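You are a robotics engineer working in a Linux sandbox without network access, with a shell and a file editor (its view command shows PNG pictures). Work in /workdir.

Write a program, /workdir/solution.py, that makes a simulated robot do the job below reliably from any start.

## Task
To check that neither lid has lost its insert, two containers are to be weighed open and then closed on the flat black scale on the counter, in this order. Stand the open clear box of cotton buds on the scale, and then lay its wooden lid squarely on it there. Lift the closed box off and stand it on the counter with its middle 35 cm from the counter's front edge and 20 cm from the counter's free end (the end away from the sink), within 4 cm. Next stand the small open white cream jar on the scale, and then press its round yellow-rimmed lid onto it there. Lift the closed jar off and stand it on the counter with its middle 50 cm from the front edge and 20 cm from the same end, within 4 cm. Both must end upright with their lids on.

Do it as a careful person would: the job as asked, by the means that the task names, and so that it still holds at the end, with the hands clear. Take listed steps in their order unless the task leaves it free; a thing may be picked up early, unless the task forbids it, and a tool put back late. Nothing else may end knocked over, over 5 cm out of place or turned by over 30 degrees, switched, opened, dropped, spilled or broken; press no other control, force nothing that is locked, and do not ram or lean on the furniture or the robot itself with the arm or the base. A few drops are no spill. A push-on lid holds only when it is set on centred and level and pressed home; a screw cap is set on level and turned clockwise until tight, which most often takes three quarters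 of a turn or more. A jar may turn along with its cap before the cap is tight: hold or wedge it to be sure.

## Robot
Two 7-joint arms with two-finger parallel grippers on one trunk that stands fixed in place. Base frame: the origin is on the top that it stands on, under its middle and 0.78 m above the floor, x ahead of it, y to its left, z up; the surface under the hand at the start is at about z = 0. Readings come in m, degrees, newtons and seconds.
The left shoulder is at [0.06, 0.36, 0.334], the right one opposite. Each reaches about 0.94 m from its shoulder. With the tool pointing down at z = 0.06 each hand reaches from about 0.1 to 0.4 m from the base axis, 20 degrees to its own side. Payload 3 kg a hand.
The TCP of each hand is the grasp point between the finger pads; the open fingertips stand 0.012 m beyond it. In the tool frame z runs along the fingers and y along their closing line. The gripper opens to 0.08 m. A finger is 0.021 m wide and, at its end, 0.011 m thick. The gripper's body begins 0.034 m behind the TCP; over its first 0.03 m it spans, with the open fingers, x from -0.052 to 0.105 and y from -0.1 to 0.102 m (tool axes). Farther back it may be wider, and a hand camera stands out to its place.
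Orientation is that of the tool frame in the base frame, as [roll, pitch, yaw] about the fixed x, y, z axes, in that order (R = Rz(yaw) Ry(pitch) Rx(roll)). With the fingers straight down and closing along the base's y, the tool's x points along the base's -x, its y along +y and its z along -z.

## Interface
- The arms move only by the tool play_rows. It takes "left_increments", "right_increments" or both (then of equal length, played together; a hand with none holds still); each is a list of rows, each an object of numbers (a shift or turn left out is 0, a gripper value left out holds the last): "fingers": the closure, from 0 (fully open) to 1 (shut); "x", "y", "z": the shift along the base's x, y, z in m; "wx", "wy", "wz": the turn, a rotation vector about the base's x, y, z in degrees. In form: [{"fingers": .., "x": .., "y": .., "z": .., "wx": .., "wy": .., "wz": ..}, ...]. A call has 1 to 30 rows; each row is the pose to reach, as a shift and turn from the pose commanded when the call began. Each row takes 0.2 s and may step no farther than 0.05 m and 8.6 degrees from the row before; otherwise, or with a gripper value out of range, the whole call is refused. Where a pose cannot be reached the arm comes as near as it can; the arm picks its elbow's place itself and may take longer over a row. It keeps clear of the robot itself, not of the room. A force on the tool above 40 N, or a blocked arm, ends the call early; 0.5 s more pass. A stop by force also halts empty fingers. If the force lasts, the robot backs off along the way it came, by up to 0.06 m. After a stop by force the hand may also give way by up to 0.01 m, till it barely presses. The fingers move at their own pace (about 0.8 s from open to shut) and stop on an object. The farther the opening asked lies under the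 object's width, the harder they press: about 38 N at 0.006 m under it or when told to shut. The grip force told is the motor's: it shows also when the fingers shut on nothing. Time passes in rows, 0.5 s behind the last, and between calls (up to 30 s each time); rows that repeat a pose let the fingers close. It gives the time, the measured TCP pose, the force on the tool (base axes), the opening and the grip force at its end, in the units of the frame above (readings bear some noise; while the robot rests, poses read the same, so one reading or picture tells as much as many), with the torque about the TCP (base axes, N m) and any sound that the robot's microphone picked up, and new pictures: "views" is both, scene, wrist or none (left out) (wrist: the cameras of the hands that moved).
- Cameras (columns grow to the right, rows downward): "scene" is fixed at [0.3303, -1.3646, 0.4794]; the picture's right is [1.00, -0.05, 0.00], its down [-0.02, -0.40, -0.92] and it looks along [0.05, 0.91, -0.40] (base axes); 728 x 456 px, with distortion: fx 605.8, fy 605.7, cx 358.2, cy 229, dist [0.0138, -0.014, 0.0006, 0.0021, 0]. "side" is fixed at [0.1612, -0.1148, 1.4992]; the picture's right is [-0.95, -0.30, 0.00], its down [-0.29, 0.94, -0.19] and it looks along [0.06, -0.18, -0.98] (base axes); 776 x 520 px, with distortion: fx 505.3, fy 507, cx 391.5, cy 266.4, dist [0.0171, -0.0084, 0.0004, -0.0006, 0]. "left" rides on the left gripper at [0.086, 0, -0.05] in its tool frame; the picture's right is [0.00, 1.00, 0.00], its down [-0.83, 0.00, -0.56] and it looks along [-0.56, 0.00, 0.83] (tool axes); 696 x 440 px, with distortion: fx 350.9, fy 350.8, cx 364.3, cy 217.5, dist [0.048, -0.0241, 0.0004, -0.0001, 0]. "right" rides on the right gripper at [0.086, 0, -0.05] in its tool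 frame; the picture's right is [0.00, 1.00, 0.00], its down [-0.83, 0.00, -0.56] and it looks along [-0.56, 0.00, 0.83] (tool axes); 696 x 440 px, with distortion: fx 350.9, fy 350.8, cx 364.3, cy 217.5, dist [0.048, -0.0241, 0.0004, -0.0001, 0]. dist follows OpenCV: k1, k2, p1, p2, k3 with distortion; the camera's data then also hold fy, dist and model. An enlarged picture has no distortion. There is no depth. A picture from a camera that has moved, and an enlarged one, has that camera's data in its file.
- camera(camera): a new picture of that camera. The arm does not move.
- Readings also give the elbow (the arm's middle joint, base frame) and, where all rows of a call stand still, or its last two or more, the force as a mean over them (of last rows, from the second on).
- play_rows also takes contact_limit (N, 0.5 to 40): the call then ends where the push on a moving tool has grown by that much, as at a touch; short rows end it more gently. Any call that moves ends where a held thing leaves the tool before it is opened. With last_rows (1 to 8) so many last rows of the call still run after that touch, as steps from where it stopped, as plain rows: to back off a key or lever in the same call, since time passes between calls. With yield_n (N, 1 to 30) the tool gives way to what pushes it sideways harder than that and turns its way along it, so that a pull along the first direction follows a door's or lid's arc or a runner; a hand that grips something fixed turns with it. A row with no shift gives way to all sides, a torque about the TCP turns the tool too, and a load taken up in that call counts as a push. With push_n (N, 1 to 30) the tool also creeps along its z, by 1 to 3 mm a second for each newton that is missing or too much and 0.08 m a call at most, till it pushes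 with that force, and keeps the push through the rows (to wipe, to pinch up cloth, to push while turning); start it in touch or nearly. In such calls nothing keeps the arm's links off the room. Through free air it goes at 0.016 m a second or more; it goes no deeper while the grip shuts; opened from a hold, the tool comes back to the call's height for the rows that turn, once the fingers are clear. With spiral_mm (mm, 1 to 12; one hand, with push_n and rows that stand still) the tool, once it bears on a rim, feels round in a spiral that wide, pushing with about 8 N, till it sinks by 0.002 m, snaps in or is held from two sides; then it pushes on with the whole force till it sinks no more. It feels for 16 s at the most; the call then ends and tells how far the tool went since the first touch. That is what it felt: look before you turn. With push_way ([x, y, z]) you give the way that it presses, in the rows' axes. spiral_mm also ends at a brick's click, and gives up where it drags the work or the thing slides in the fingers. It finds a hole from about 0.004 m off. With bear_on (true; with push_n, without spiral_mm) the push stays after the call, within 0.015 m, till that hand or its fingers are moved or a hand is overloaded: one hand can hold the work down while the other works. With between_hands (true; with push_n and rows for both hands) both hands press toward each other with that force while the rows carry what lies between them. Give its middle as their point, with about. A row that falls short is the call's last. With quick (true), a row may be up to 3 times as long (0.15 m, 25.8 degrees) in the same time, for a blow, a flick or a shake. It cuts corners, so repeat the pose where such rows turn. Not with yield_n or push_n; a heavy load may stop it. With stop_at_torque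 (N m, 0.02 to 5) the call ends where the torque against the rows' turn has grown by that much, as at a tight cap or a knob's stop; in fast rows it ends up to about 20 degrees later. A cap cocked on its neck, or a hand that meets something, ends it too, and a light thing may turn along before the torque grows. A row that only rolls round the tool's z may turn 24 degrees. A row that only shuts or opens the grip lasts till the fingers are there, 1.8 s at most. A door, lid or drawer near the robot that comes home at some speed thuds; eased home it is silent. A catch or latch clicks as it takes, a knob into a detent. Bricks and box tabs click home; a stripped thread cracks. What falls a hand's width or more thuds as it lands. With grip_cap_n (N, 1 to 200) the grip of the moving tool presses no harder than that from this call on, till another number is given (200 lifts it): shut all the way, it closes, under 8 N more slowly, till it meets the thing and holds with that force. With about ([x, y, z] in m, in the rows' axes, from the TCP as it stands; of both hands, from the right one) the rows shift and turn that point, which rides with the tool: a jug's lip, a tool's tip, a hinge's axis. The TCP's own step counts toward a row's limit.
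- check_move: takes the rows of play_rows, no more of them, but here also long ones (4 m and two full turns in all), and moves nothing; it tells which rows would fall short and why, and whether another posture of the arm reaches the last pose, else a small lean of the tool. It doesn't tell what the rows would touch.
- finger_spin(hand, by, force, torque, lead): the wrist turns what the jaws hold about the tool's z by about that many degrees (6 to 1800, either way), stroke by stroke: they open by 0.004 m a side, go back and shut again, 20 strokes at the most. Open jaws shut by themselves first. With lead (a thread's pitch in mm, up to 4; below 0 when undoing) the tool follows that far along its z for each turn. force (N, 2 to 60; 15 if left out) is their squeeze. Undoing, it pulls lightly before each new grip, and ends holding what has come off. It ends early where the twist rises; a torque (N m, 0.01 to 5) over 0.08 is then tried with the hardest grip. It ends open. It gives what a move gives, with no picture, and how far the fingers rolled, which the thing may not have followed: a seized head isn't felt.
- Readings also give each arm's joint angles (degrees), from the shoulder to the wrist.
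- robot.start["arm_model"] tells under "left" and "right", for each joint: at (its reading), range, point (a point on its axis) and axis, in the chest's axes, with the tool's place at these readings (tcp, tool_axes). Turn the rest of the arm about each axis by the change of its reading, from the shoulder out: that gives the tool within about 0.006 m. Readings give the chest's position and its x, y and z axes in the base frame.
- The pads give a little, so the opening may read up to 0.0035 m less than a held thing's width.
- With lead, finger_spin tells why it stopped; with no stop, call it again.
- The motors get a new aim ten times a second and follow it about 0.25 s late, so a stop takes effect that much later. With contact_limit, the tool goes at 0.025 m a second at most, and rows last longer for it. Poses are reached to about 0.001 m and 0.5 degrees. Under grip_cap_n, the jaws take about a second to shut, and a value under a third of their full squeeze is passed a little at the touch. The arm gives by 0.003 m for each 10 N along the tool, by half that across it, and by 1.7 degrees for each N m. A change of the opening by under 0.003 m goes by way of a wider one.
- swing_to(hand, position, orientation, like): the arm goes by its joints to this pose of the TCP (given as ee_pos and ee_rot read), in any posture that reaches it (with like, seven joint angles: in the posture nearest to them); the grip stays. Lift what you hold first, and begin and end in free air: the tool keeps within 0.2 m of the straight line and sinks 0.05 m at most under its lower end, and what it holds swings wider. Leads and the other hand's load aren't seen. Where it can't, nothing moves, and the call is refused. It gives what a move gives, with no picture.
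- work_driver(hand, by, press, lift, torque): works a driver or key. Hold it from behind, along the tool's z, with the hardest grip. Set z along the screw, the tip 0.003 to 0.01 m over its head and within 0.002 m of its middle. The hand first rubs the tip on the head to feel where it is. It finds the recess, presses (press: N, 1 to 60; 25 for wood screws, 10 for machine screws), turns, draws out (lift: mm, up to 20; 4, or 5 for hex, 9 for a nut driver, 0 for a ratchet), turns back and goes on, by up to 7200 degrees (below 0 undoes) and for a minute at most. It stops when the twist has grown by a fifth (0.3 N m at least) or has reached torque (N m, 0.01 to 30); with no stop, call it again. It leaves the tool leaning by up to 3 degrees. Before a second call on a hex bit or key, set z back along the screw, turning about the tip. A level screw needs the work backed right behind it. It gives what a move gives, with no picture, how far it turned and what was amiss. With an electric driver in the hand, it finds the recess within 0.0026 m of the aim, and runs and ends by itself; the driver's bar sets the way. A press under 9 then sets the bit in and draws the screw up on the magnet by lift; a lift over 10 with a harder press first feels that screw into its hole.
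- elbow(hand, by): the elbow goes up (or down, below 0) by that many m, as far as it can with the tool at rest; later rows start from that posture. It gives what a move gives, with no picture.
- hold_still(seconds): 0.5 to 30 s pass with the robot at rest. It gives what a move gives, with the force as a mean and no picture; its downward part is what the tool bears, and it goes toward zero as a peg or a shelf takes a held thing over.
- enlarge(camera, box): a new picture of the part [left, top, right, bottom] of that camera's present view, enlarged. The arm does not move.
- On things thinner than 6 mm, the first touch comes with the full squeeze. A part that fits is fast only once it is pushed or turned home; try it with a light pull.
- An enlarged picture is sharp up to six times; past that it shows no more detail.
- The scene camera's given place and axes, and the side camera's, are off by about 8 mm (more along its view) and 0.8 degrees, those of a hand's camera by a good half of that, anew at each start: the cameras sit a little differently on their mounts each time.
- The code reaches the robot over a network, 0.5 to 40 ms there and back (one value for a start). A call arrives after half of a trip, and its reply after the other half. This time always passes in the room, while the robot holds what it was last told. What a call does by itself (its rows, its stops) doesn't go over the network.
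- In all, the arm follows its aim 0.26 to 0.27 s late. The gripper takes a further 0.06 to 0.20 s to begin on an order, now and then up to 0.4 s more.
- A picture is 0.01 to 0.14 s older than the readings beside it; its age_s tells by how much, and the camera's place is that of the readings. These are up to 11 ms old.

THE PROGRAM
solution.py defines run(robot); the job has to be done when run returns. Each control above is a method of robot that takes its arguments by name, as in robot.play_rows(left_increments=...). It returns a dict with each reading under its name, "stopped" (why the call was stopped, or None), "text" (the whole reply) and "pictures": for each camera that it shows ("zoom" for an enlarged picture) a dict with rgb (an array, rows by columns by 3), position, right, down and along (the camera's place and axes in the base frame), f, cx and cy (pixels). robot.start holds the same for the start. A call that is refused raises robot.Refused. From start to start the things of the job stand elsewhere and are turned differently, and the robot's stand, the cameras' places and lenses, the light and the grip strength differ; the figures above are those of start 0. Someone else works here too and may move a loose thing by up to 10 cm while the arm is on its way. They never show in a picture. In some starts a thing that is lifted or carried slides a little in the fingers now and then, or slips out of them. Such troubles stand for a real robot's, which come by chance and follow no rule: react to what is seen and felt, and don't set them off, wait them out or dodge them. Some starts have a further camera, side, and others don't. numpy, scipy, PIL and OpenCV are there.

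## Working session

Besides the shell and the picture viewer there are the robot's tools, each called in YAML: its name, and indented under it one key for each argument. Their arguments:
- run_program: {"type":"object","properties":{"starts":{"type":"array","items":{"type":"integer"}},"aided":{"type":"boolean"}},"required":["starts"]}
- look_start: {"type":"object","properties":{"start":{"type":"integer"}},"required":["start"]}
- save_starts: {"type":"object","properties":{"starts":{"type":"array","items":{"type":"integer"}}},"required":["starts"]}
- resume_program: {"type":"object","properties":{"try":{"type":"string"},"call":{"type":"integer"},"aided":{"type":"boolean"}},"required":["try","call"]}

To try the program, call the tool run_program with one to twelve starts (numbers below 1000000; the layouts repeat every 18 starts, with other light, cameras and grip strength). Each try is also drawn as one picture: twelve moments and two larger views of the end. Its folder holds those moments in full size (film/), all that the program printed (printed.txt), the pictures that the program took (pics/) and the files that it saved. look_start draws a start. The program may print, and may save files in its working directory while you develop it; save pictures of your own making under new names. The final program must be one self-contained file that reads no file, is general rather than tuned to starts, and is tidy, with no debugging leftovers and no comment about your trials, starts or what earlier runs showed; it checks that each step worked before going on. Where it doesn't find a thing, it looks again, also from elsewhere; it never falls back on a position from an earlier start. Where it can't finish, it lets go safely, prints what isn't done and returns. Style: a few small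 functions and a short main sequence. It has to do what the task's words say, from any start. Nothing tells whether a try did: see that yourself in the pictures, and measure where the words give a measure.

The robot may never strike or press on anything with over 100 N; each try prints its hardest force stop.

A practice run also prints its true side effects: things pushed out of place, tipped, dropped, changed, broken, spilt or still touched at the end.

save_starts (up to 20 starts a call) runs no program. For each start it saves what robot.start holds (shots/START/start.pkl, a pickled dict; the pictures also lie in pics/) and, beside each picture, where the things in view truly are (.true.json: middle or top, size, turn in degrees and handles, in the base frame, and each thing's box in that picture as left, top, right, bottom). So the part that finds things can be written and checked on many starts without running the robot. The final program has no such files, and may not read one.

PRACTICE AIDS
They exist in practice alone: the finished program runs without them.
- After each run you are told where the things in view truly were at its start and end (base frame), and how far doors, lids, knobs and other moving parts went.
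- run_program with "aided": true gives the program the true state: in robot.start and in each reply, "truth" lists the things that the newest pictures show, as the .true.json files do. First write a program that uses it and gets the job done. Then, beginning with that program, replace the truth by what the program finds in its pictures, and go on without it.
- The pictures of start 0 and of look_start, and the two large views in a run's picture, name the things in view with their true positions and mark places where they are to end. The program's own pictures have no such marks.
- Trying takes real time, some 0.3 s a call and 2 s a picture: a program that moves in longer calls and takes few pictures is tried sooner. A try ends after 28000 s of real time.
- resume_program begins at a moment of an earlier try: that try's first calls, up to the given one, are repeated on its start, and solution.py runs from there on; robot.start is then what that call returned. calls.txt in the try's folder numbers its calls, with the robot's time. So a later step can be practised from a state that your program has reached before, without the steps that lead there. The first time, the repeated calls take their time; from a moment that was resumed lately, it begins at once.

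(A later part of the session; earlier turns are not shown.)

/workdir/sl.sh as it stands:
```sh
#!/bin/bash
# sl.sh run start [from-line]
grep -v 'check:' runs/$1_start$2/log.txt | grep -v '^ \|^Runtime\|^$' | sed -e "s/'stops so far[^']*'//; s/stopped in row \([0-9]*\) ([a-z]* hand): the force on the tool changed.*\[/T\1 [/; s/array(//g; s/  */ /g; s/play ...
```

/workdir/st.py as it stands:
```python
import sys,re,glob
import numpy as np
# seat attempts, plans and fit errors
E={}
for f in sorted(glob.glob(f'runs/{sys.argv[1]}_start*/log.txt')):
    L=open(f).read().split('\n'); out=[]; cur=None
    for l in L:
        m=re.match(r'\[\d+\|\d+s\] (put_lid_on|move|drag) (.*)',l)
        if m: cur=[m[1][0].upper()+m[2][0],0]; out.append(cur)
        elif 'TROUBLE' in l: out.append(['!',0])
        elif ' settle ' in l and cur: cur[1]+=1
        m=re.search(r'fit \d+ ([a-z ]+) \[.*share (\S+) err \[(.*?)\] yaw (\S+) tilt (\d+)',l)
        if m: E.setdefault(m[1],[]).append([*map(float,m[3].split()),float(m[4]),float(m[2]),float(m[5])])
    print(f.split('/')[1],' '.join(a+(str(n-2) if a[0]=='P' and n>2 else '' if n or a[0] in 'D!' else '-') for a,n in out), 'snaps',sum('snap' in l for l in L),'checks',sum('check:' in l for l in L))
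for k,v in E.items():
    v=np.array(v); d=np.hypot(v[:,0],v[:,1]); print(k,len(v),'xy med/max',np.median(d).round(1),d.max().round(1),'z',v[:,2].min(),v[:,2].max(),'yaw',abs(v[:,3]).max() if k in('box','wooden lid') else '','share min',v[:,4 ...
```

run_program:
  starts: [108,112,113,116,122,123,118,110,117,124,114,111]

```text
start 108: the program ran to its end; ended at 522 s after 264 calls; force stops 0; side effects: none; picture: runs/018_start108/film.png
truly, at the start (base frame, m): cotton bud box middle [0.472, -0.376, 0.02], turned -174.0 degrees; bathroom scale pan top [0.27, -0.572, 0.024], turned 0.0 degrees; cotton bud box lid middle [0.625, -0.608, 0.006], turned -57.0 degrees; bathroom counter top [0.32, -0.215, 0.0], turned 0.0 degrees; body butter jar middle [0.138, -0.136, 0.025], turned 95.0 degrees; soap pump middle [0.414, -0.08, 0.165], slid to -0.0 (shut 0.0, open 0.016); soap pump collar middle [0.43, -0.08, 0.076], turned 0.0 degrees; tilting mirror glass middle [0.6, 0.03, 0.19], turned to 0.0 degrees (shut 0.0, open 40.0); soap dispenser middle [0.43, -0.08, 0.068], turned 0.0 degrees; stand mirror middle [0.6, 0.03, 0.097], turned 0.0 degrees; lid middle [0.61, -0.29, 0.202], turned -90.0 degrees; tumbler middle [0.5, -0.2, 0.046], turned -90.0 degrees; cotton bud middle [0.474, -0.402, 0.006], turned -175.0 degrees; toothpaste tube middle [0.63, -0.15, 0.083], turned -90.0 degrees; cotton bud middle [0.476, -0.396, 0.006], turned -175.0 degrees; cotton bud middle [0.472, -0.391, 0.006], turned -174.0 degrees
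truly, at the end (base frame, m): cotton bud box middle [0.29, -0.848, 0.02], turned -137.0 degrees; bathroom scale pan top [0.27, -0.572, 0.024], turned 0.0 degrees; cotton bud box lid middle [0.29, -0.845, 0.042], turned -137.0 degrees; bathroom counter top [0.32, -0.215, 0.0], turned 0.0 degrees; body butter jar middle [0.438, -0.846, 0.025], turned 109.0 degrees; ceiling light switch middle [0.51, 0.609, 0.427], turned to 7.0 degrees (shut -7.0, open 7.0); mirror light switch middle [0.56, 0.609, 0.427], turned to 7.0 degrees (shut -7.0, open 7.0); fan switch middle [0.61, 0.609, 0.427], turned to -7.0 degrees (shut -7.0, open 7.0); worn brush head middle [0.6, 0.37, 0.202], turned 0.0 degrees; lid middle [0.61, -0.29, 0.202], turned -90.0 degrees; hair dryer plug middle [0.51, 0.608, 0.17], turned 0.0 degrees; soap pump middle [0.414, -0.08, 0.165], slid to -0.0 (shut 0.0, open 0.016)
truly, parts that move: soap pump slides from 0 (shut) to 16 (open) mm: -0 at the start, -0 to -0 on the way, -0 at the end; tilting mirror glass turns from 0 (shut) to 40 (open) degrees: 0 at the start, 0 to 0 on the way, 0 at the end; conditioner bottle flip lid turns from 0 (shut) to 150 (open) degrees: -0 at the start, -0 to -0 on the way, -0 at the end; ceiling light switch turns from -7 (shut) to 7 (open) degrees: 7 at the start, 7 to 7 on the way, 7 at the end; mirror light switch turns from -7 (shut) to 7 (open) degrees: 7 at the start, 7 to 7 on the way, 7 at the end; fan switch turns from -7 (shut) to 7 (open) degrees: -7 at the start, -7 to -7 on the way, -7 at the end; right upper drawer slides from 0 (shut) to 410 (open) mm: 0 at the start, 0 to 0 on the way, 0 at the end; left upper drawer slides from 0 (shut) to 410 (open) mm: 0 at the start, 0 to 0 on the way, 0 at the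 end
Looking again: the yellow lid does not go on.
Both containers were weighed open and closed, and stand shut at their places.

start 112: the program ran to its end; ended at 399 s after 209 calls; force stops 0; side effects: none; picture: runs/018_start112/film.png
truly, at the start (base frame, m): cotton bud box middle [0.409, 0.175, 0.02], turned -100.0 degrees; bathroom scale pan top [0.27, -0.022, 0.024], turned 0.0 degrees; cotton bud box lid middle [0.598, -0.003, 0.006], turned -2.0 degrees; bathroom counter top [0.32, 0.335, 0.0], turned 0.0 degrees; body butter jar middle [0.198, 0.163, 0.025], turned -2.0 degrees; lid middle [0.61, 0.26, 0.202], turned -90.0 degrees; conditioner bottle flip lid middle [0.61, -0.21, 0.2], turned to -0.0 degrees (shut 0.0, open 150.0); conditioner bottle middle [0.61, -0.21, 0.097], turned -90.0 degrees; mouthwash bottle middle [0.61, 0.26, 0.107], turned -90.0 degrees; toothpaste tube middle [0.63, 0.4, 0.083], turned -90.0 degrees; succulent middle [0.635, -0.41, 0.053], turned -90.0 degrees; tumbler middle [0.5, 0.35, 0.046], turned -90.0 degrees; lid middle [0.51, -0.11, 0.005], turned 0.0 degrees; soap pump middle [0.414, 0.47, 0.165], slid to -0.0 (shut 0.0, open 0.016); soap pump collar middle [0.43, 0.47, 0.076], turned 0.0 degrees; tilting mirror glass middle [0.6, 0.58, 0.19], turned to 0.0 degrees (shut 0.0, open 40.0)
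truly, at the end (base frame, m): cotton bud box middle [0.284, -0.291, 0.02], turned -14.0 degrees; bathroom scale pan top [0.27, -0.022, 0.024], turned 0.0 degrees; cotton bud box lid middle [0.282, -0.291, 0.042], turned -14.0 degrees; bathroom counter top [0.32, 0.335, 0.0], turned 0.0 degrees; body butter jar middle [0.431, -0.293, 0.025], turned 0.0 degrees; soap pump middle [0.414, 0.47, 0.165], slid to -0.0 (shut 0.0, open 0.016); soap pump collar middle [0.43, 0.47, 0.076], turned 0.0 degrees; lid middle [0.61, 0.26, 0.202], turned -90.0 degrees; conditioner bottle flip lid middle [0.61, -0.21, 0.2], turned to -0.0 degrees (shut 0.0, open 150.0); tilting mirror glass middle [0.6, 0.58, 0.19], turned to 0.0 degrees (shut 0.0, open 40.0); soap dispenser middle [0.43, 0.47, 0.068], turned 0.0 degrees; lid middle [0.431, -0.293, 0.048], turned 2.0 degrees
truly, parts that move: conditioner bottle flip lid turns from 0 (shut) to 150 (open) degrees: -0 at the start, -0 to -0 on the way, -0 at the end; soap pump slides from 0 (shut) to 16 (open) mm: -0 at the start, -0 to -0 on the way, -0 at the end; tilting mirror glass turns from 0 (shut) to 40 (open) degrees: 0 at the start, 0 to 0 on the way, 0 at the end
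Both containers were weighed open and closed, and stand shut at their places.

start 113: the program ran to its end; ended at 377 s after 194 calls; force stops 0; side effects: none; picture: runs/018_start113/film.png
truly, at the start (base frame, m): cotton bud box middle [0.475, 0.16, 0.02], turned 0.0 degrees; bathroom scale pan top [0.27, -0.022, 0.024], turned 0.0 degrees; cotton bud box lid middle [0.537, 0.054, 0.006], turned -177.0 degrees; bathroom counter top [0.32, 0.335, 0.0], turned 0.0 degrees; body butter jar middle [0.265, 0.18, 0.025], turned -133.0 degrees; conditioner bottle flip lid middle [0.61, -0.21, 0.2], turned to -0.0 degrees (shut 0.0, open 150.0); lid middle [0.61, 0.26, 0.202], turned -90.0 degrees; conditioner bottle middle [0.61, -0.21, 0.097], turned -90.0 degrees; mouthwash bottle middle [0.61, 0.26, 0.107], turned -90.0 degrees; lid middle [0.51, -0.11, 0.005], turned 0.0 degrees; succulent middle [0.635, -0.41, 0.053], turned -90.0 degrees; cotton bud middle [0.477, 0.174, 0.006], turned 0.0 degrees; cotton bud middle [0.475, 0.169, 0.006], turned 0.0 degrees; cotton bud middle [0.477, 0.157, 0.006], turned 0.0 degrees; cotton bud middle [0.475, 0.186, 0.006], turned 0.0 degrees; cotton bud middle [0.473, 0.18, 0.006], turned 0.0 degrees
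truly, at the end (base frame, m): cotton bud box middle [0.29, -0.298, 0.02], turned -31.0 degrees; bathroom scale pan top [0.27, -0.022, 0.024], turned 0.0 degrees; cotton bud box lid middle [0.291, -0.301, 0.042], turned 149.0 degrees; bathroom counter top [0.32, 0.335, 0.0], turned 0.0 degrees; body butter jar middle [0.439, -0.301, 0.025], turned -132.0 degrees; soap pump middle [0.414, 0.47, 0.165], slid to -0.0 (shut 0.0, open 0.016); soap pump collar middle [0.43, 0.47, 0.076], turned 0.0 degrees; lid middle [0.61, 0.26, 0.202], turned -90.0 degrees; conditioner bottle flip lid middle [0.61, -0.21, 0.2], turned to -0.0 degrees (shut 0.0, open 150.0); tilting mirror glass middle [0.6, 0.58, 0.19], turned to 0.0 degrees (shut 0.0, open 40.0); soap dispenser middle [0.43, 0.47, 0.068], turned 0.0 degrees
truly, parts that move: conditioner bottle flip lid turns from 0 (shut) to 150 (open) degrees: -0 at the start, -0 to -0 on the way, -0 at the end; soap pump slides from 0 (shut) to 16 (open) mm: -0 at the start, -0 to -0 on the way, -0 at the end; tilting mirror glass turns from 0 (shut) to 40 (open) degrees: 0 at the start, 0 to 0 on the way, 0 at the end
Both containers were weighed open and closed, and stand shut at their places.

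start 116: the program ran to its end; ended at 432 s after 253 calls; force stops 0; side effects: none; picture: runs/018_start116/film.png
truly, at the start (base frame, m): cotton bud box middle [0.475, 0.11, 0.02], turned 0.0 degrees; bathroom scale pan top [0.27, -0.072, 0.024], turned 0.0 degrees; cotton bud box lid middle [0.617, -0.025, 0.006], turned 47.0 degrees; bathroom counter top [0.32, 0.285, 0.0], turned 0.0 degrees; body butter jar middle [0.074, 0.224, 0.025], turned 120.0 degrees; conditioner bottle flip lid middle [0.61, -0.26, 0.2], turned to -0.0 degrees (shut 0.0, open 150.0); lid middle [0.61, 0.21, 0.202], turned -90.0 degrees; conditioner bottle middle [0.61, -0.26, 0.097], turned -90.0 degrees; mouthwash bottle middle [0.61, 0.21, 0.107], turned -90.0 degrees; cotton bud middle [0.477, 0.09, 0.006], turned 0.0 degrees; cotton bud middle [0.475, 0.084, 0.006], turned 0.0 degrees; cotton bud middle [0.475, 0.101, 0.006], turned 0.0 degrees; cotton bud middle [0.473, 0.095, 0.006], turned 0.0 degrees; cotton bud middle [0.477, 0.107, 0.006], turned 0.0 degrees; cotton bud middle [0.473, 0.113, 0.006], turned 0.0 degrees; cotton bud middle [0.475, 0.119, 0.006], turned 0.0 degrees
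truly, at the end (base frame, m): cotton bud box middle [0.29, -0.351, 0.02], turned -30.0 degrees; bathroom scale pan top [0.27, -0.072, 0.024], turned 0.0 degrees; cotton bud box lid middle [0.289, -0.351, 0.042], turned -30.0 degrees; bathroom counter top [0.32, 0.285, 0.0], turned 0.0 degrees; body butter jar middle [0.439, -0.352, 0.025], turned 118.0 degrees; soap pump middle [0.414, 0.42, 0.165], slid to -0.0 (shut 0.0, open 0.016); soap pump collar middle [0.43, 0.42, 0.076], turned 0.0 degrees; conditioner bottle flip lid middle [0.61, -0.26, 0.2], turned to -0.0 degrees (shut 0.0, open 150.0); tilting mirror glass middle [0.6, 0.53, 0.19], turned to 0.0 degrees (shut 0.0, open 40.0); lid middle [0.61, 0.21, 0.202], turned -90.0 degrees; soap dispenser middle [0.43, 0.42, 0.068], turned 0.0 degrees; lid middle [0.439, -0.352, 0.048], turned 1.0 degrees
truly, parts that move: conditioner bottle flip lid turns from 0 (shut) to 150 (open) degrees: -0 at the start, -0 to -0 on the way, -0 at the end; soap pump slides from 0 (shut) to 16 (open) mm: -0 at the start, -0 to -0 on the way, -0 at the end; tilting mirror glass turns from 0 (shut) to 40 (open) degrees: 0 at the start, 0 to 0 on the way, 0 at the end
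Both containers were weighed open and closed, and stand shut at their places.

start 122: the program ran to its end; ended at 536 s after 293 calls; force stops 0; side effects: none; picture: runs/018_start122/film.png
truly, at the start (base frame, m): cotton bud box middle [0.483, 0.092, 0.02], turned -11.0 degrees; bathroom scale pan top [0.27, -0.072, 0.024], turned 0.0 degrees; cotton bud box lid middle [0.605, -0.043, 0.006], turned 28.0 degrees; bathroom counter top [0.32, 0.285, 0.0], turned 0.0 degrees; body butter jar middle [0.0, 0.219, 0.025], turned -26.0 degrees; conditioner bottle flip lid middle [0.61, -0.26, 0.2], turned to -0.0 degrees (shut 0.0, open 150.0); lid middle [0.61, 0.21, 0.202], turned -90.0 degrees; conditioner bottle middle [0.61, -0.26, 0.097], turned -90.0 degrees; mouthwash bottle middle [0.61, 0.21, 0.107], turned -90.0 degrees; succulent middle [0.635, -0.46, 0.053], turned -90.0 degrees; cotton bud middle [0.488, 0.118, 0.006], turned -11.0 degrees; cotton bud middle [0.487, 0.106, 0.006], turned -11.0 degrees; cotton bud middle [0.485, 0.112, 0.006], turned -11.0 degrees; cotton bud middle [0.485, 0.101, 0.006], turned -10.0 degrees; cotton bud middle [0.482, 0.095, 0.006], turned -11.0 degrees; cotton bud middle [0.484, 0.089, 0.006], turned -11.0 degrees
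truly, at the end (base frame, m): cotton bud box middle [0.28, -0.354, 0.02], turned -15.0 degrees; bathroom scale pan top [0.27, -0.072, 0.024], turned 0.0 degrees; cotton bud box lid middle [0.278, -0.354, 0.042], turned -16.0 degrees; bathroom counter top [0.32, 0.285, 0.0], turned 0.0 degrees; body butter jar middle [0.43, -0.351, 0.025], turned 4.0 degrees; soap pump middle [0.414, 0.42, 0.165], slid to -0.0 (shut 0.0, open 0.016); soap pump collar middle [0.43, 0.42, 0.076], turned 0.0 degrees; conditioner bottle flip lid middle [0.61, -0.26, 0.2], turned to -0.0 degrees (shut 0.0, open 150.0); tilting mirror glass middle [0.6, 0.53, 0.19], turned to 0.0 degrees (shut 0.0, open 40.0); lid middle [0.61, 0.21, 0.202], turned -90.0 degrees; soap dispenser middle [0.43, 0.42, 0.068], turned 0.0 degrees; lid middle [0.43, -0.351, 0.048], turned 0.0 degrees
truly, parts that move: conditioner bottle flip lid turns from 0 (shut) to 150 (open) degrees: -0 at the start, -0 to -0 on the way, -0 at the end; soap pump slides from 0 (shut) to 16 (open) mm: -0 at the start, -0 to -0 on the way, -0 at the end; tilting mirror glass turns from 0 (shut) to 40 (open) degrees: 0 at the start, 0 to 0 on the way, 0 at the end; right upper drawer slides from 0 (shut) to 410 (open) mm: 0 at the start, 0 to 0 on the way, 0 at the end; left upper drawer slides from 0 (shut) to 410 (open) mm: 0 at the start, 0 to 0 on the way, 0 at the end
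Looking again: the box or its lid is not found.
Both containers were weighed open and closed, and stand shut at their places.

start 123: the program ran to its end; ended at 382 s after 194 calls; force stops 0; side effects: none; picture: runs/018_start123/film.png
truly, at the start (base frame, m): cotton bud box middle [0.475, 0.21, 0.02], turned 0.0 degrees; bathroom scale pan top [0.27, 0.028, 0.024], turned 0.0 degrees; cotton bud box lid middle [0.5, 0.054, 0.006], turned -39.0 degrees; bathroom counter top [0.32, 0.385, 0.0], turned 0.0 degrees; body butter jar middle [0.213, 0.217, 0.025], turned 116.0 degrees; lid middle [0.61, 0.31, 0.202], turned -90.0 degrees; conditioner bottle flip lid middle [0.61, -0.16, 0.2], turned to -0.0 degrees (shut 0.0, open 150.0); mouthwash bottle middle [0.61, 0.31, 0.107], turned -90.0 degrees; conditioner bottle middle [0.61, -0.16, 0.097], turned -90.0 degrees; lid middle [0.51, -0.06, 0.005], turned 0.0 degrees; toothpaste tube middle [0.63, 0.45, 0.083], turned -90.0 degrees; tumbler middle [0.5, 0.4, 0.046], turned -90.0 degrees; soap pump middle [0.414, 0.52, 0.165], slid to -0.0 (shut 0.0, open 0.016); soap pump collar middle [0.43, 0.52, 0.076], turned 0.0 degrees; cotton bud middle [0.475, 0.236, 0.006], turned 0.0 degrees; cotton bud middle [0.473, 0.23, 0.006], turned 0.0 degrees
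truly, at the end (base frame, m): cotton bud box middle [0.288, -0.247, 0.02], turned -31.0 degrees; bathroom scale pan top [0.27, 0.028, 0.024], turned 0.0 degrees; cotton bud box lid middle [0.288, -0.248, 0.042], turned -31.0 degrees; bathroom counter top [0.32, 0.385, 0.0], turned 0.0 degrees; body butter jar middle [0.439, -0.247, 0.025], turned 119.0 degrees; soap pump middle [0.414, 0.52, 0.165], slid to -0.0 (shut 0.0, open 0.016); soap pump collar middle [0.43, 0.52, 0.076], turned 0.0 degrees; lid middle [0.61, 0.31, 0.202], turned -90.0 degrees
truly, parts that move: conditioner bottle flip lid turns from 0 (shut) to 150 (open) degrees: -0 at the start, -0 to -0 on the way, -0 at the end; soap pump slides from 0 (shut) to 16 (open) mm: -0 at the start, -0 to -0 on the way, -0 at the end; tilting mirror glass turns from 0 (shut) to 40 (open) degrees: 0 at the start, 0 to 0 on the way, 0 at the end
Both containers were weighed open and closed, and stand shut at their places.

start 118: the program ran to its end; ended at 468 s after 217 calls; force stops 0; side effects: none; picture: runs/018_start118/film.png
truly, at the start (base frame, m): cotton bud box middle [0.475, 0.11, 0.02], turned 0.0 degrees; bathroom scale pan top [0.27, -0.072, 0.024], turned 0.0 degrees; cotton bud box lid middle [0.617, -0.058, 0.006], turned 159.0 degrees; bathroom counter top [0.32, 0.285, 0.0], turned 0.0 degrees; body butter jar middle [0.159, 0.174, 0.025], turned -179.0 degrees; conditioner bottle flip lid middle [0.61, -0.26, 0.2], turned to -0.0 degrees (shut 0.0, open 150.0); lid middle [0.61, 0.21, 0.202], turned -90.0 degrees; conditioner bottle middle [0.61, -0.26, 0.097], turned -90.0 degrees; mouthwash bottle middle [0.61, 0.21, 0.107], turned -90.0 degrees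; cotton bud middle [0.477, 0.124, 0.006], turned 0.0 degrees; cotton bud middle [0.475, 0.136, 0.006], turned 0.0 degrees; cotton bud middle [0.473, 0.13, 0.006], turned 0.0 degrees; cotton bud middle [0.475, 0.119, 0.006], turned 0.0 degrees; cotton bud middle [0.473, 0.113, 0.006], turned 0.0 degrees; cotton bud middle [0.477, 0.107, 0.006], turned 0.0 degrees; cotton bud middle [0.475, 0.101, 0.006], turned 0.0 degrees
truly, at the end (base frame, m): cotton bud box middle [0.285, -0.351, 0.02], turned -15.0 degrees; bathroom scale pan top [0.27, -0.072, 0.024], turned 0.0 degrees; cotton bud box lid middle [0.283, -0.351, 0.042], turned 165.0 degrees; bathroom counter top [0.32, 0.285, 0.0], turned 0.0 degrees; body butter jar middle [0.432, -0.35, 0.025], turned -177.0 degrees; soap pump middle [0.414, 0.42, 0.165], slid to -0.0 (shut 0.0, open 0.016); soap pump collar middle [0.43, 0.42, 0.076], turned 0.0 degrees; conditioner bottle flip lid middle [0.61, -0.26, 0.2], turned to -0.0 degrees (shut 0.0, open 150.0); tilting mirror glass middle [0.6, 0.53, 0.19], turned to 0.0 degrees (shut 0.0, open 40.0); lid middle [0.61, 0.21, 0.202], turned -90.0 degrees; soap dispenser middle [0.43, 0.42, 0.068], turned 0.0 degrees; lid middle [0.432, -0.35, 0.048], turned 1.0 degrees
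truly, parts that move: conditioner bottle flip lid turns from 0 (shut) to 150 (open) degrees: -0 at the start, -0 to -0 on the way, -0 at the end; soap pump slides from 0 (shut) to 16 (open) mm: -0 at the start, -0 to -0 on the way, -0 at the end; tilting mirror glass turns from 0 (shut) to 40 (open) degrees: 0 at the start, 0 to 0 on the way, 0 at the end
Looking again: a finger met something beside the wooden lid.
Both containers were weighed open and closed, and stand shut at their places.

start 110: the program ran to its end; ended at 399 s after 196 calls; force stops 0; side effects: none; picture: runs/018_start110/film.png
truly, at the start (base frame, m): cotton bud box middle [0.475, 0.11, 0.02], turned 0.0 degrees; bathroom scale pan top [0.27, -0.072, 0.024], turned 0.0 degrees; cotton bud box lid middle [0.643, -0.014, 0.006], turned -104.0 degrees; bathroom counter top [0.32, 0.285, 0.0], turned 0.0 degrees; body butter jar middle [0.173, 0.153, 0.025], turned 118.0 degrees; conditioner bottle flip lid middle [0.61, -0.26, 0.2], turned to -0.0 degrees (shut 0.0, open 150.0); lid middle [0.61, 0.21, 0.202], turned -90.0 degrees; conditioner bottle middle [0.61, -0.26, 0.097], turned -90.0 degrees; mouthwash bottle middle [0.61, 0.21, 0.107], turned -90.0 degrees; cotton bud middle [0.477, 0.124, 0.006], turned 0.0 degrees; lid middle [0.51, -0.16, 0.005], turned 0.0 degrees; cotton bud middle [0.477, 0.107, 0.006], turned 0.0 degrees; cotton bud middle [0.475, 0.119, 0.006], turned 0.0 degrees; succulent middle [0.635, -0.46, 0.053], turned -90.0 degrees; cotton bud middle [0.475, 0.101, 0.006], turned 0.0 degrees; cotton bud middle [0.475, 0.136, 0.006], turned 0.0 degrees
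truly, at the end (base frame, m): cotton bud box middle [0.286, -0.344, 0.02], turned -30.0 degrees; bathroom scale pan top [0.27, -0.072, 0.024], turned 0.0 degrees; cotton bud box lid middle [0.285, -0.343, 0.042], turned -30.0 degrees; bathroom counter top [0.32, 0.285, 0.0], turned 0.0 degrees; body butter jar middle [0.435, -0.344, 0.025], turned 118.0 degrees; soap pump middle [0.414, 0.42, 0.165], slid to -0.0 (shut 0.0, open 0.016); soap pump collar middle [0.43, 0.42, 0.076], turned 0.0 degrees; conditioner bottle flip lid middle [0.61, -0.26, 0.2], turned to -0.0 degrees (shut 0.0, open 150.0); tilting mirror glass middle [0.6, 0.53, 0.19], turned to 0.0 degrees (shut 0.0, open 40.0); lid middle [0.61, 0.21, 0.202], turned -90.0 degrees; soap dispenser middle [0.43, 0.42, 0.068], turned 0.0 degrees; lid middle [0.435, -0.344, 0.048], turned 0.0 degrees
truly, parts that move: conditioner bottle flip lid turns from 0 (shut) to 150 (open) degrees: -0 at the start, -0 to -0 on the way, -0 at the end; soap pump slides from 0 (shut) to 16 (open) mm: -0 at the start, -0 to -0 on the way, -0 at the end; tilting mirror glass turns from 0 (shut) to 40 (open) degrees: 0 at the start, 0 to 0 on the way, 0 at the end
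Both containers were weighed open and closed, and stand shut at their places.

start 117: the program ran to its end; ended at 640 s after 328 calls; force stops 0; side effects: none; picture: runs/018_start117/film.png
truly, at the start (base frame, m): cotton bud box middle [0.475, 0.11, 0.02], turned 0.0 degrees; bathroom scale pan top [0.27, -0.072, 0.024], turned 0.0 degrees; cotton bud box lid middle [0.618, 0.021, 0.006], turned 46.0 degrees; bathroom counter top [0.32, 0.285, 0.0], turned 0.0 degrees; body butter jar middle [0.105, 0.222, 0.025], turned 25.0 degrees; lid middle [0.61, 0.21, 0.202], turned -90.0 degrees; conditioner bottle flip lid middle [0.61, -0.26, 0.2], turned to -0.0 degrees (shut 0.0, open 150.0); mouthwash bottle middle [0.61, 0.21, 0.107], turned -90.0 degrees; conditioner bottle middle [0.61, -0.26, 0.097], turned -90.0 degrees; tumbler middle [0.5, 0.3, 0.046], turned -90.0 degrees; cotton bud middle [0.475, 0.136, 0.006], turned 0.0 degrees; cotton bud middle [0.477, 0.124, 0.006], turned 0.0 degrees; cotton bud middle [0.473, 0.13, 0.006], turned 0.0 degrees; cotton bud middle [0.475, 0.119, 0.006], turned 0.0 degrees; toothpaste tube middle [0.63, 0.35, 0.083], turned -90.0 degrees; cotton bud middle [0.473, 0.113, 0.006], turned 0.0 degrees
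truly, at the end (base frame, m): cotton bud box middle [0.281, -0.346, 0.02], turned -29.0 degrees; bathroom scale pan top [0.27, -0.072, 0.024], turned 0.0 degrees; cotton bud box lid middle [0.281, -0.345, 0.042], turned -29.0 degrees; bathroom counter top [0.32, 0.285, 0.0], turned 0.0 degrees; body butter jar middle [0.428, -0.346, 0.025], turned 73.0 degrees; soap pump middle [0.414, 0.42, 0.165], slid to -0.0 (shut 0.0, open 0.016); soap pump collar middle [0.43, 0.42, 0.076], turned 0.0 degrees; conditioner bottle flip lid middle [0.61, -0.26, 0.2], turned to -0.0 degrees (shut 0.0, open 150.0); tilting mirror glass middle [0.6, 0.53, 0.19], turned to 0.0 degrees (shut 0.0, open 40.0); lid middle [0.61, 0.21, 0.202], turned -90.0 degrees; soap dispenser middle [0.43, 0.42, 0.068], turned 0.0 degrees; lid middle [0.428, -0.346, 0.048], turned 1.0 degrees
truly, parts that move: conditioner bottle flip lid turns from 0 (shut) to 150 (open) degrees: -0 at the start, -0 to -0 on the way, -0 at the end; soap pump slides from 0 (shut) to 16 (open) mm: -0 at the start, -0 to -0 on the way, -0 at the end; tilting mirror glass turns from 0 (shut) to 40 (open) degrees: 0 at the start, 0 to 0 on the way, 0 at the end
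Looking again: the right hand did not arrive: out of reach.
Looking again: the right hand did not arrive: out of reach.
Both containers were weighed open and closed, and stand shut at their places.

start 124: the program ran to its end; ended at 511 s after 231 calls; force stops 0; side effects: none; picture: runs/018_start124/film.png
truly, at the start (base frame, m): cotton bud box middle [0.489, 0.22, 0.02], turned -110.0 degrees; bathroom scale pan top [0.27, 0.028, 0.024], turned 0.0 degrees; cotton bud box lid middle [0.643, 0.035, 0.006], turned -65.0 degrees; bathroom counter top [0.32, 0.385, 0.0], turned 0.0 degrees; body butter jar middle [0.167, 0.222, 0.025], turned -130.0 degrees; conditioner bottle flip lid middle [0.61, -0.16, 0.2], turned to -0.0 degrees (shut 0.0, open 150.0); lid middle [0.61, 0.31, 0.202], turned -90.0 degrees; mouthwash bottle middle [0.61, 0.31, 0.107], turned -90.0 degrees; conditioner bottle middle [0.61, -0.16, 0.097], turned -90.0 degrees; tumbler middle [0.5, 0.4, 0.046], turned -90.0 degrees; cotton bud middle [0.492, 0.221, 0.006], turned -110.0 degrees; cotton bud middle [0.476, 0.227, 0.006], turned -109.0 degrees; cotton bud middle [0.481, 0.223, 0.006], turned -110.0 degrees; cotton bud middle [0.497, 0.217, 0.006], turned -109.0 degrees; cotton bud middle [0.486, 0.219, 0.006], turned -110.0 degrees; cotton bud middle [0.509, 0.215, 0.006], turned -110.0 degrees
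truly, at the end (base frame, m): cotton bud box middle [0.283, -0.254, 0.02], turned -30.0 degrees; bathroom scale pan top [0.27, 0.028, 0.024], turned 0.0 degrees; cotton bud box lid middle [0.283, -0.256, 0.042], turned -30.0 degrees; bathroom counter top [0.32, 0.385, 0.0], turned 0.0 degrees; body butter jar middle [0.431, -0.252, 0.025], turned -125.0 degrees; soap pump middle [0.414, 0.52, 0.165], slid to -0.0 (shut 0.0, open 0.016); lid middle [0.61, 0.31, 0.202], turned -90.0 degrees; soap pump collar middle [0.43, 0.52, 0.076], turned 0.0 degrees
truly, parts that move: conditioner bottle flip lid turns from 0 (shut) to 150 (open) degrees: -0 at the start, -0 to -0 on the way, -0 at the end; soap pump slides from 0 (shut) to 16 (open) mm: -0 at the start, -0 to -0 on the way, -0 at the end; tilting mirror glass turns from 0 (shut) to 40 (open) degrees: 0 at the start, 0 to 0 on the way, 0 at the end
Looking again: a finger met something beside the jar.
Both containers were weighed open and closed, and stand shut at their places.

start 114: the program ran to its end; ended at 356 s after 178 calls; force stops 0; side effects: none; picture: runs/018_start114/film.png
truly, at the start (base frame, m): cotton bud box middle [0.493, -0.383, 0.02], turned -21.0 degrees; bathroom scale pan top [0.27, -0.572, 0.024], turned 0.0 degrees; cotton bud box lid middle [0.483, -0.549, 0.006], turned -90.0 degrees; bathroom counter top [0.32, -0.215, 0.0], turned 0.0 degrees; body butter jar middle [0.054, -0.15, 0.025], turned 120.0 degrees; tilting mirror glass middle [0.6, 0.03, 0.19], turned to 0.0 degrees (shut 0.0, open 40.0); soap pump middle [0.414, -0.08, 0.165], slid to -0.0 (shut 0.0, open 0.016); soap pump collar middle [0.43, -0.08, 0.076], turned 0.0 degrees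; lid middle [0.61, -0.29, 0.202], turned -90.0 degrees; bathroom scale middle [0.27, -0.59, 0.012], turned 0.0 degrees; soap dispenser middle [0.43, -0.08, 0.068], turned 0.0 degrees; toothpaste tube middle [0.63, -0.15, 0.083], turned -90.0 degrees; cotton bud middle [0.483, -0.407, 0.006], turned -21.0 degrees; cotton bud middle [0.487, -0.403, 0.006], turned -21.0 degrees; tumbler middle [0.5, -0.2, 0.046], turned -90.0 degrees; cotton bud middle [0.486, -0.396, 0.006], turned -21.0 degrees
truly, at the end (base frame, m): cotton bud box middle [0.281, -0.847, 0.02], turned 45.0 degrees; bathroom scale pan top [0.27, -0.572, 0.024], turned 0.0 degrees; cotton bud box lid middle [0.28, -0.847, 0.042], turned -135.0 degrees; bathroom counter top [0.32, -0.215, 0.0], turned 0.0 degrees; body butter jar middle [0.431, -0.847, 0.025], turned 60.0 degrees; ceiling light switch middle [0.51, 0.609, 0.427], turned to 7.0 degrees (shut -7.0, open 7.0); mirror light switch middle [0.56, 0.609, 0.427], turned to 7.0 degrees (shut -7.0, open 7.0); fan switch middle [0.61, 0.609, 0.427], turned to -7.0 degrees (shut -7.0, open 7.0); worn brush head middle [0.6, 0.37, 0.202], turned 0.0 degrees; lid middle [0.61, -0.29, 0.202], turned -90.0 degrees; hair dryer plug middle [0.51, 0.608, 0.17], turned 0.0 degrees; soap pump middle [0.414, -0.08, 0.165], slid to -0.0 (shut 0.0, open 0.016)
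truly, parts that move: tilting mirror glass turns from 0 (shut) to 40 (open) degrees: 0 at the start, 0 to 0 on the way, 0 at the end; soap pump slides from 0 (shut) to 16 (open) mm: -0 at the start, -0 to -0 on the way, -0 at the end; conditioner bottle flip lid turns from 0 (shut) to 150 (open) degrees: -0 at the start, -0 to -0 on the way, -0 at the end; ceiling light switch turns from -7 (shut) to 7 (open) degrees: 7 at the start, 7 to 7 on the way, 7 at the end; mirror light switch turns from -7 (shut) to 7 (open) degrees: 7 at the start, 7 to 7 on the way, 7 at the end; fan switch turns from -7 (shut) to 7 (open) degrees: -7 at the start, -7 to -7 on the way, -7 at the end; right upper drawer slides from 0 (shut) to 410 (open) mm: 0 at the start, 0 to 0 on the way, 0 at the end; left upper drawer slides from 0 (shut) to 410 (open) mm: 0 at the start, 0 to 0 on the way, 0 at the end
Both containers were weighed open and closed, and stand shut at their places.

start 111: the program ran to its end; ended at 577 s after 289 calls; force stops 0; side effects: none; picture: runs/018_start111/film.png
truly, at the start (base frame, m): cotton bud box middle [0.475, -0.49, 0.02], turned 0.0 degrees; bathroom scale pan top [0.27, -0.672, 0.024], turned 0.0 degrees; cotton bud box lid middle [0.631, -0.677, 0.006], turned 164.0 degrees; bathroom counter top [0.32, -0.315, 0.0], turned 0.0 degrees; body butter jar middle [0.111, -0.226, 0.025], turned -30.0 degrees; tilting mirror glass middle [0.6, -0.07, 0.19], turned to 0.0 degrees (shut 0.0, open 40.0); soap pump middle [0.414, -0.18, 0.165], slid to -0.0 (shut 0.0, open 0.016); cotton bud middle [0.475, -0.516, 0.006], turned 0.0 degrees; cotton bud middle [0.473, -0.504, 0.006], turned 0.0 degrees; cotton bud middle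 [0.477, -0.51, 0.006], turned 0.0 degrees; cotton bud middle [0.475, -0.499, 0.006], turned 0.0 degrees; cotton bud middle [0.477, -0.493, 0.006], turned 0.0 degrees; cotton bud middle [0.473, -0.487, 0.006], turned 0.0 degrees; cotton bud middle [0.475, -0.481, 0.006], turned 0.0 degrees; cotton bud middle [0.477, -0.476, 0.006], turned 0.0 degrees; cotton bud middle [0.473, -0.47, 0.006], turned 0.0 degrees
truly, at the end (base frame, m): cotton bud box middle [0.279, -0.938, 0.02], turned 30.0 degrees; bathroom scale pan top [0.27, -0.672, 0.024], turned 0.0 degrees; cotton bud box lid middle [0.279, -0.937, 0.042], turned -150.0 degrees; bathroom counter top [0.32, -0.315, 0.0], turned 0.0 degrees; body butter jar middle [0.432, -0.936, 0.025], turned -39.0 degrees; mirror light switch middle [0.56, 0.509, 0.427], turned to 7.0 degrees (shut -7.0, open 7.0); fan switch middle [0.61, 0.509, 0.427], turned to -7.0 degrees (shut -7.0, open 7.0); hair dryer plug middle [0.51, 0.508, 0.17], turned 0.0 degrees; soap pump middle [0.414, -0.18, 0.165], slid to -0.0 (shut 0.0, open 0.016); lid middle [0.61, -0.39, 0.202], turned -90.0 degrees; worn brush head middle [0.6, 0.27, 0.202], turned 0.0 degrees; soap pump collar middle [0.43, -0.18, 0.076], turned 0.0 degrees; toothbrush charger plug middle [0.63, 0.508, 0.17], turned 0.0 degrees
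truly, parts that move: tilting mirror glass turns from 0 (shut) to 40 (open) degrees: 0 at the start, 0 to 0 on the way, 0 at the end; soap pump slides from 0 (shut) to 16 (open) mm: -0 at the start, -0 to -0 on the way, -0 at the end; hair dryer switch slides from 0 (shut) to 12 (open) mm: -0 at the start, -0 to -0 on the way, -0 at the end; toothbrush button slides from 0 (shut) to 2 (open) mm: -0 at the start, -0 to -0 on the way, -0 at the end; mirror light switch turns from -7 (shut) to 7 (open) degrees: 7 at the start, 7 to 7 on the way, 7 at the end; fan switch turns from -7 (shut) to 7 (open) degrees: -7 at the start, -7 to -7 on the way, -7 at the end; conditioner bottle flip lid turns from 0 (shut) to 150 (open) degrees: -0 at the start, -0 to -0 on the way, -0 at the end; left upper drawer slides from 0 (shut) to 410 (open) mm: 0 at the start, 0 to 0 on the way, 0 at the end
Looking again: the right hand lost what it held.
Looking again: the yellow lid does not go on.
Both containers were weighed open and closed, and stand shut at their places.
```

```bash
cd /workdir; python st.py 018; W=150 ./sl.sh 018 108 | sed -n '/put_lid_on jar/,/move yellow/p' | grep -v "detect" | head -100
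```

```text
018_start108 Mb Pb- Dw Pb1 Mw Mj Pj10 ! Pj1 My snaps 1 checks 0
018_start110 Mb Pb- Dw Pb1 Mw Mj Pj1 My snaps 1 checks 0
018_start111 Mb Pb1 Mw Mj ! Mj Pj10 ! Pj1 My snaps 1 checks 0
018_start112 Mb Pb1 Mw Mj Pj3 My snaps 1 checks 0
018_start113 Mb Pb2 Mw Mj Pj1 My snaps 1 checks 0
018_start114 Mb Pb1 Mw Mj Pj1 My snaps 1 checks 0
018_start116 Mb Pb- Dw Pb1 Mw Mj- Mj Pj1 My snaps 1 checks 51
018_start117 Mb Pb- Dw Pb2 Mw Mj ! Mj ! Mj Pj3 My snaps 1 checks 20
018_start118 Mb Pb ! Pb1 Mw Mj Pj1 My snaps 1 checks 1
018_start122 Mb Pb3 Mw ! Pb1 Mw Mj Pj1 My snaps 1 checks 27
018_start123 Mb Pb1 Mw Mj Pj1 My snaps 1 checks 1
018_start124 Mb Pb- Dw Pb1 Mw Mj ! Mj Pj1 My snaps 1 checks 2
[113|261s] put_lid_on jar
[115|261s] plan 16 right 0 [ 0.51 -0.656 0.0145 -30. 0. ] via [0. 0.] lift 0.042 [0. 0.] end [ 0.2752 -0.5843 0.0915 -30. 0. ]
[116|265s] fit 59 jar [ 0.2749 -0.585 0.024 0. ] share 0.90 
[116|265s] fit 60 jar [ 0.2749 -0.5849 0.024 0. ] share 0.89 
[116|265s] fit 61 jar [ 0.2749 -0.5849 0.024 0. ] share 0.84 
[116|265s] fit 62 jar [ 0.2749 -0.5849 0.024 0. ] share 0.90 
[116|265s] fit 63 jar [ 0.275 -0.5849 0.024 0. ] share 0.88 
[116|265s] fit 64 jar [ 0.2749 -0.5849 0.024 0. ] share 0.89 
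[116|265s] fit 65 jar [ 0.2749 -0.5849 0.024 0. ] share 0.89 
[116|265s] fit 66 jar [ 0.2749 -0.5849 0.024 0. ] share 0.90 
[116|265s] fit 67 jar [ 0.2749 -0.5849 0.024 0. ] share 0.89 
[116|265s] fit 68 jar [ 0.2749 -0.5849 0.024 0. ] share 0.90 
[116|265s] fit 69 jar [ 0.2748 -0.5849 0.024 0. ] share 0.89 
[116|265s] fit 70 jar [ 0.2749 -0.585 0.024 0. ] share 0.90 
[116|265s] fit 71 jar [ 0.2748 -0.5849 0.024 0. ] share 0.89 
[116|265s] fit 72 jar [ 0.2749 -0.585 0.024 0. ] share 0.90 
[116|265s] fit 73 jar [ 0.2749 -0.5849 0.024 0. ] share 0.90 
[117|272s] fit 74 yellow lid [ 0.5098 -0.6601 0.0004 0. ] share 0.94 
[117|272s] fit 75 yellow lid [ 0.5098 -0.6601 0.0004 0. ] share 0.94 
[117|272s] fit 76 yellow lid [ 0.51 -0.6603 0. 0. ] share 0.96 
[119|274s] settle [ 0.1 0.2 -0.4] [ 0.5101 -0.6601 0.0616 -30.5002 -0.1 ]
[120|279s] pr right [0.5106, -0.6615, 0.0147] F [0.3, -0.5, -0.6] gap 0.0798 
[121|280s] settle [-0.1 0.2 -0.3] [ 0.5099 -0.6601 0.0142 -29.9002 -0.1 ]
[122|282s] grip right 1 0.0701 42.9 [ 0.51 -0.6601 0.0142 -29.9002 -0.1 ]
[123|286s] fit 77 yellow lid [ 0.2751 -0.5846 0.0929 -29.9002] share 0.99 
[123|286s] fit 78 yellow lid [ 0.2751 -0.5846 0.0929 -29.9002] share 0.99 
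[126|289s] settle [ 0.1 0.3 -0.2] [ 0.2751 -0.5841 0.092 -29.8007 0.2 ]
[127|291s] pr right [0.2754, -0.5842, 0.0876] F [0.9, -0.2, 1.9] gap 0.0701 T6 
[128|292s] pr right [0.2754, -0.5845, 0.0874] F [0.7, 0.0, 1.9] gap 0.0701 T3 
[130|294s] settle [0.1 0.4 0.1] [ 0.2768 -0.585 0.0923 -29.7979 0.3 ]
[131|296s] pr right [0.2777, -0.5857, 0.0863] F [0.7, 0.0, 0.5] gap 0.0701 T7 
[132|297s] pr right [0.2775, -0.5856, 0.0859] F [0.3, -0.1, 0.2] gap 0.0701 T4 
[137|302s] settle [-0.4 0.7 0.2] [ 0.2729 -0.5827 0.0924 -29.7995 -0.1 ]
[138|304s] pr right [0.2741, -0.5838, 0.0872] F [0.1, 0.1, -0.1] gap 0.0701 T7 
[139|305s] pr right [0.2736, -0.5827, 0.0868] F [0.1, -0.1, -0.1] gap 0.0701 T4 
[140|306s] pr right [0.2742, -0.5829, 0.0871] F [1.1, -0.4, 1.3] gap 0.0701 T4 
[145|310s] settle [-0.5 -0.1 0.1] [ 0.2752 -0.5832 0.0923 -29.8003 0.2 ]
[146|312s] pr right [0.2756, -0.5842, 0.0869] F [0.7, -0.3, 1.4] gap 0.0701 T7 
[147|314s] pr right [0.276, -0.5842, 0.0869] F [0.0, -0.7, 0.3] gap 0.0701 T3 
[152|318s] settle [-0.4 0.7 -0.7] [ 0.2739 -0.585 0.0915 -29.9 0.5 ]
[153|320s] pr right [0.2748, -0.5854, 0.0866] F [-0.1, -0.4, -0.5] gap 0.0701 T7 
[154|321s] pr right [0.2757, -0.5865, 0.087] F [0.5, 1.6, 2.7] gap 0.0701 T3 
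[155|322s] pr right [0.2748, -0.5863, 0.0869] F [-1.4, -0.9, 1.5] gap 0.0701 T4 
[160|326s] settle [-0.3 -0.2 0.5] [ 0.2747 -0.5846 0.0927 -28.299 0.6 ]
[161|328s] pr right [0.276, -0.5849, 0.0868] F [-0.5, -0.4, 2.3] gap 0.0701 T6 
[162|329s] pr right [0.276, -0.5849, 0.087] F [0.3, -0.6, 3.0] gap 0.0701 T3 
[164|332s] settle [-0.3 -0.3 -0.1] [ 0.2747 -0.5847 0.0921 -31.5 0.1 ]
[165|333s] pr right [0.2759, -0.5848, 0.0871] F [0.2, -0.2, 1.2] gap 0.0701 T5 
[166|334s] pr right [0.2758, -0.5847, 0.0872] F [-0.1, -0.9, 0.6] gap 0.0701 T4 
[168|336s] settle [0. 0.2 0. ] [ 0.2785 -0.5862 0.0922 -29.9003 0.1 ]
[169|338s] pr right [0.2794, -0.5867, 0.0872] F [0.2, 0.2, 1.7] gap 0.0701 T7 
[170|339s] pr right [0.2794, -0.5862, 0.0871] F [0.5, -0.4, 1.0] gap 0.0701 T3 
[173|342s] settle [-0.1 0.2 0.1] [ 0.2714 -0.5822 0.0923 -30.1 0. ]
[174|344s] pr right [0.2717, -0.5824, 0.0869] F [-0.1, -0.5, 0.6] gap 0.0701 T6 
[175|345s] pr right [0.273, -0.5835, 0.0873] F [0.9, -0.7, 0.9] gap 0.0701 T3 
[176|346s] pr right [0.2724, -0.5831, 0.087] F [-0.4, 0.9, 3.0] gap 0.0701 T4 
[180|350s] settle [ 0.2 -0.4 0.2] [ 0.2752 -0.5848 0.0924 -29.8 -0. ]
[181|352s] pr right [0.2764, -0.5852, 0.087] F [0.0, 0.8, 2.4] gap 0.0701 T6 
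[182|353s] pr right [0.2759, -0.5848, 0.087] F [0.9, 0.2, 2.1] gap 0.0701 T4 
[182|353s] TROUBLE the yellow lid does not go on
[184|359s] pr right [0.5105, -0.6604, 0.0139] F [-0.8, 0.1, 0.1] gap 0.0701 T13 
[185|360s] pr right [0.51, -0.6606, 0.014] F [-0.5, 0.2, 1.0] gap 0.0701 T2 
[205|397s] survey [-0.062 -1.045] wall 0.705 {'sca': [0.274, -0.584, 0.0, 0.0], 'woo': [0.292, -0.838, 0.036, 42.0], 'yel': [0.51, -0.656, 0.0, 0.0], 
[205|397s] put_lid_on jar
[207|397s] plan 19 right 0 [ 0.51 -0.656 0.0145 -30. 0. ] via [0. 0.] lift 0.042 [0. 0.] end [ 0.286 -0.592 0.0915 -30. 0. ]
[208|424s] fit 79 jar [ 0.2848 -0.5961 0.024 0. ] share 0.91 
[208|424s] fit 80 jar [ 0.2849 -0.5962 0.024 0. ] share 0.89 
[208|424s] fit 81 jar [ 0.2855 -0.5965 0.024 0. ] share 0.70 
[208|424s] fit 82 jar [ 0.285 -0.5962 0.024 0. ] share 0.89 
[208|424s] fit 83 jar [ 0.2849 -0.5962 0.024 0. ] share 0.89 
[208|424s] fit 84 jar [ 0.2849 -0.5961 0.024 0. ] share 0.89 
[208|424s] fit 85 jar [ 0.2849 -0.5962 0.024 0. ] share 0.89 
[208|424s] fit 86 jar [ 0.2849 -0.5961 0.024 0. ] share 0.89 
[208|424s] fit 87 jar [ 0.2848 -0.5961 0.024 0. ] share 0.91 
[208|424s] fit 88 jar [ 0.2849 -0.5962 0.024 0. ] share 0.89 
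[208|424s] fit 89 jar [ 0.2849 -0.5962 0.024 0. ] share 0.88 
[208|424s] fit 90 jar [ 0.2849 -0.5962 0.024 0. ] share 0.89 
[208|424s] fit 91 jar [ 0.2849 -0.5962 0.024 0. ] share 0.88 
[208|424s] fit 92 jar [ 0.2849 -0.5962 0.024 0. ] share 0.89 
[208|424s] fit 93 jar [ 0.2849 -0.5961 0.024 0. ] share 0.89 
[209|430s] fit 94 yellow lid [ 0.5098 -0.661 0.0003 0. ] share 0.95 
[209|430s] fit 95 yellow lid [ 0.5099 -0.6611 0.0002 0. ] share 0.94 
[209|430s] fit 96 yellow lid [ 0.51 -0.6612 0. 0. ] share 0.95 
[213|434s] settle [-0.4 -0. -0.2] [ 0.5096 -0.6612 0.0618 -29.9007 0.1 ]
[214|438s] pr right [0.5102, -0.6617, 0.0147] F [-0.1, 0.3, -0.4] gap 0.0802 
[217|441s] settle [0.1 0.3 0. ] [ 0.5101 -0.6609 0.0145 -30.5 -0.2 ]
[218|442s] grip right 1 0.0696 42.5 [ 0.5102 -0.6606 0.014 -30.5 -0.2 ]
[219|446s] fit 97 yellow lid [ 0.2849 -0.5916 0.0932 -30. ] share 0.99 
[219|446s] fit 98 yellow lid [ 0.2853 -0.592 0.0925 -30. ] share 0.85 
[224|450s] settle [ 0.3 -0.5 -0.6] [ 0.2852 -0.5961 0.0914 -29.9 0. ]
[225|452s] pr right [0.2848, -0.5961, 0.0815] F [0.1, -1.1, -2.7] gap 0.0696 T8 ['heard: snap']
[226|454s] pr right [0.2853, -0.5958, 0.0814] F [1.2, -0.2, 0.7] gap 0.0696 T4 
[228|456s] fit 99 yellow lid [ 0.2849 -0.5963 0.0687 0. ] share 1.00 
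[228|456s] fit 100 yellow lid [ 0.285 -0.5962 0.0687 0. ] share 1.00 
[228|456s] fit 101 yellow lid [ 0.2856 -0.5968 0.067 0. ] share 1.00 
[231|462s] move yellow lid
```

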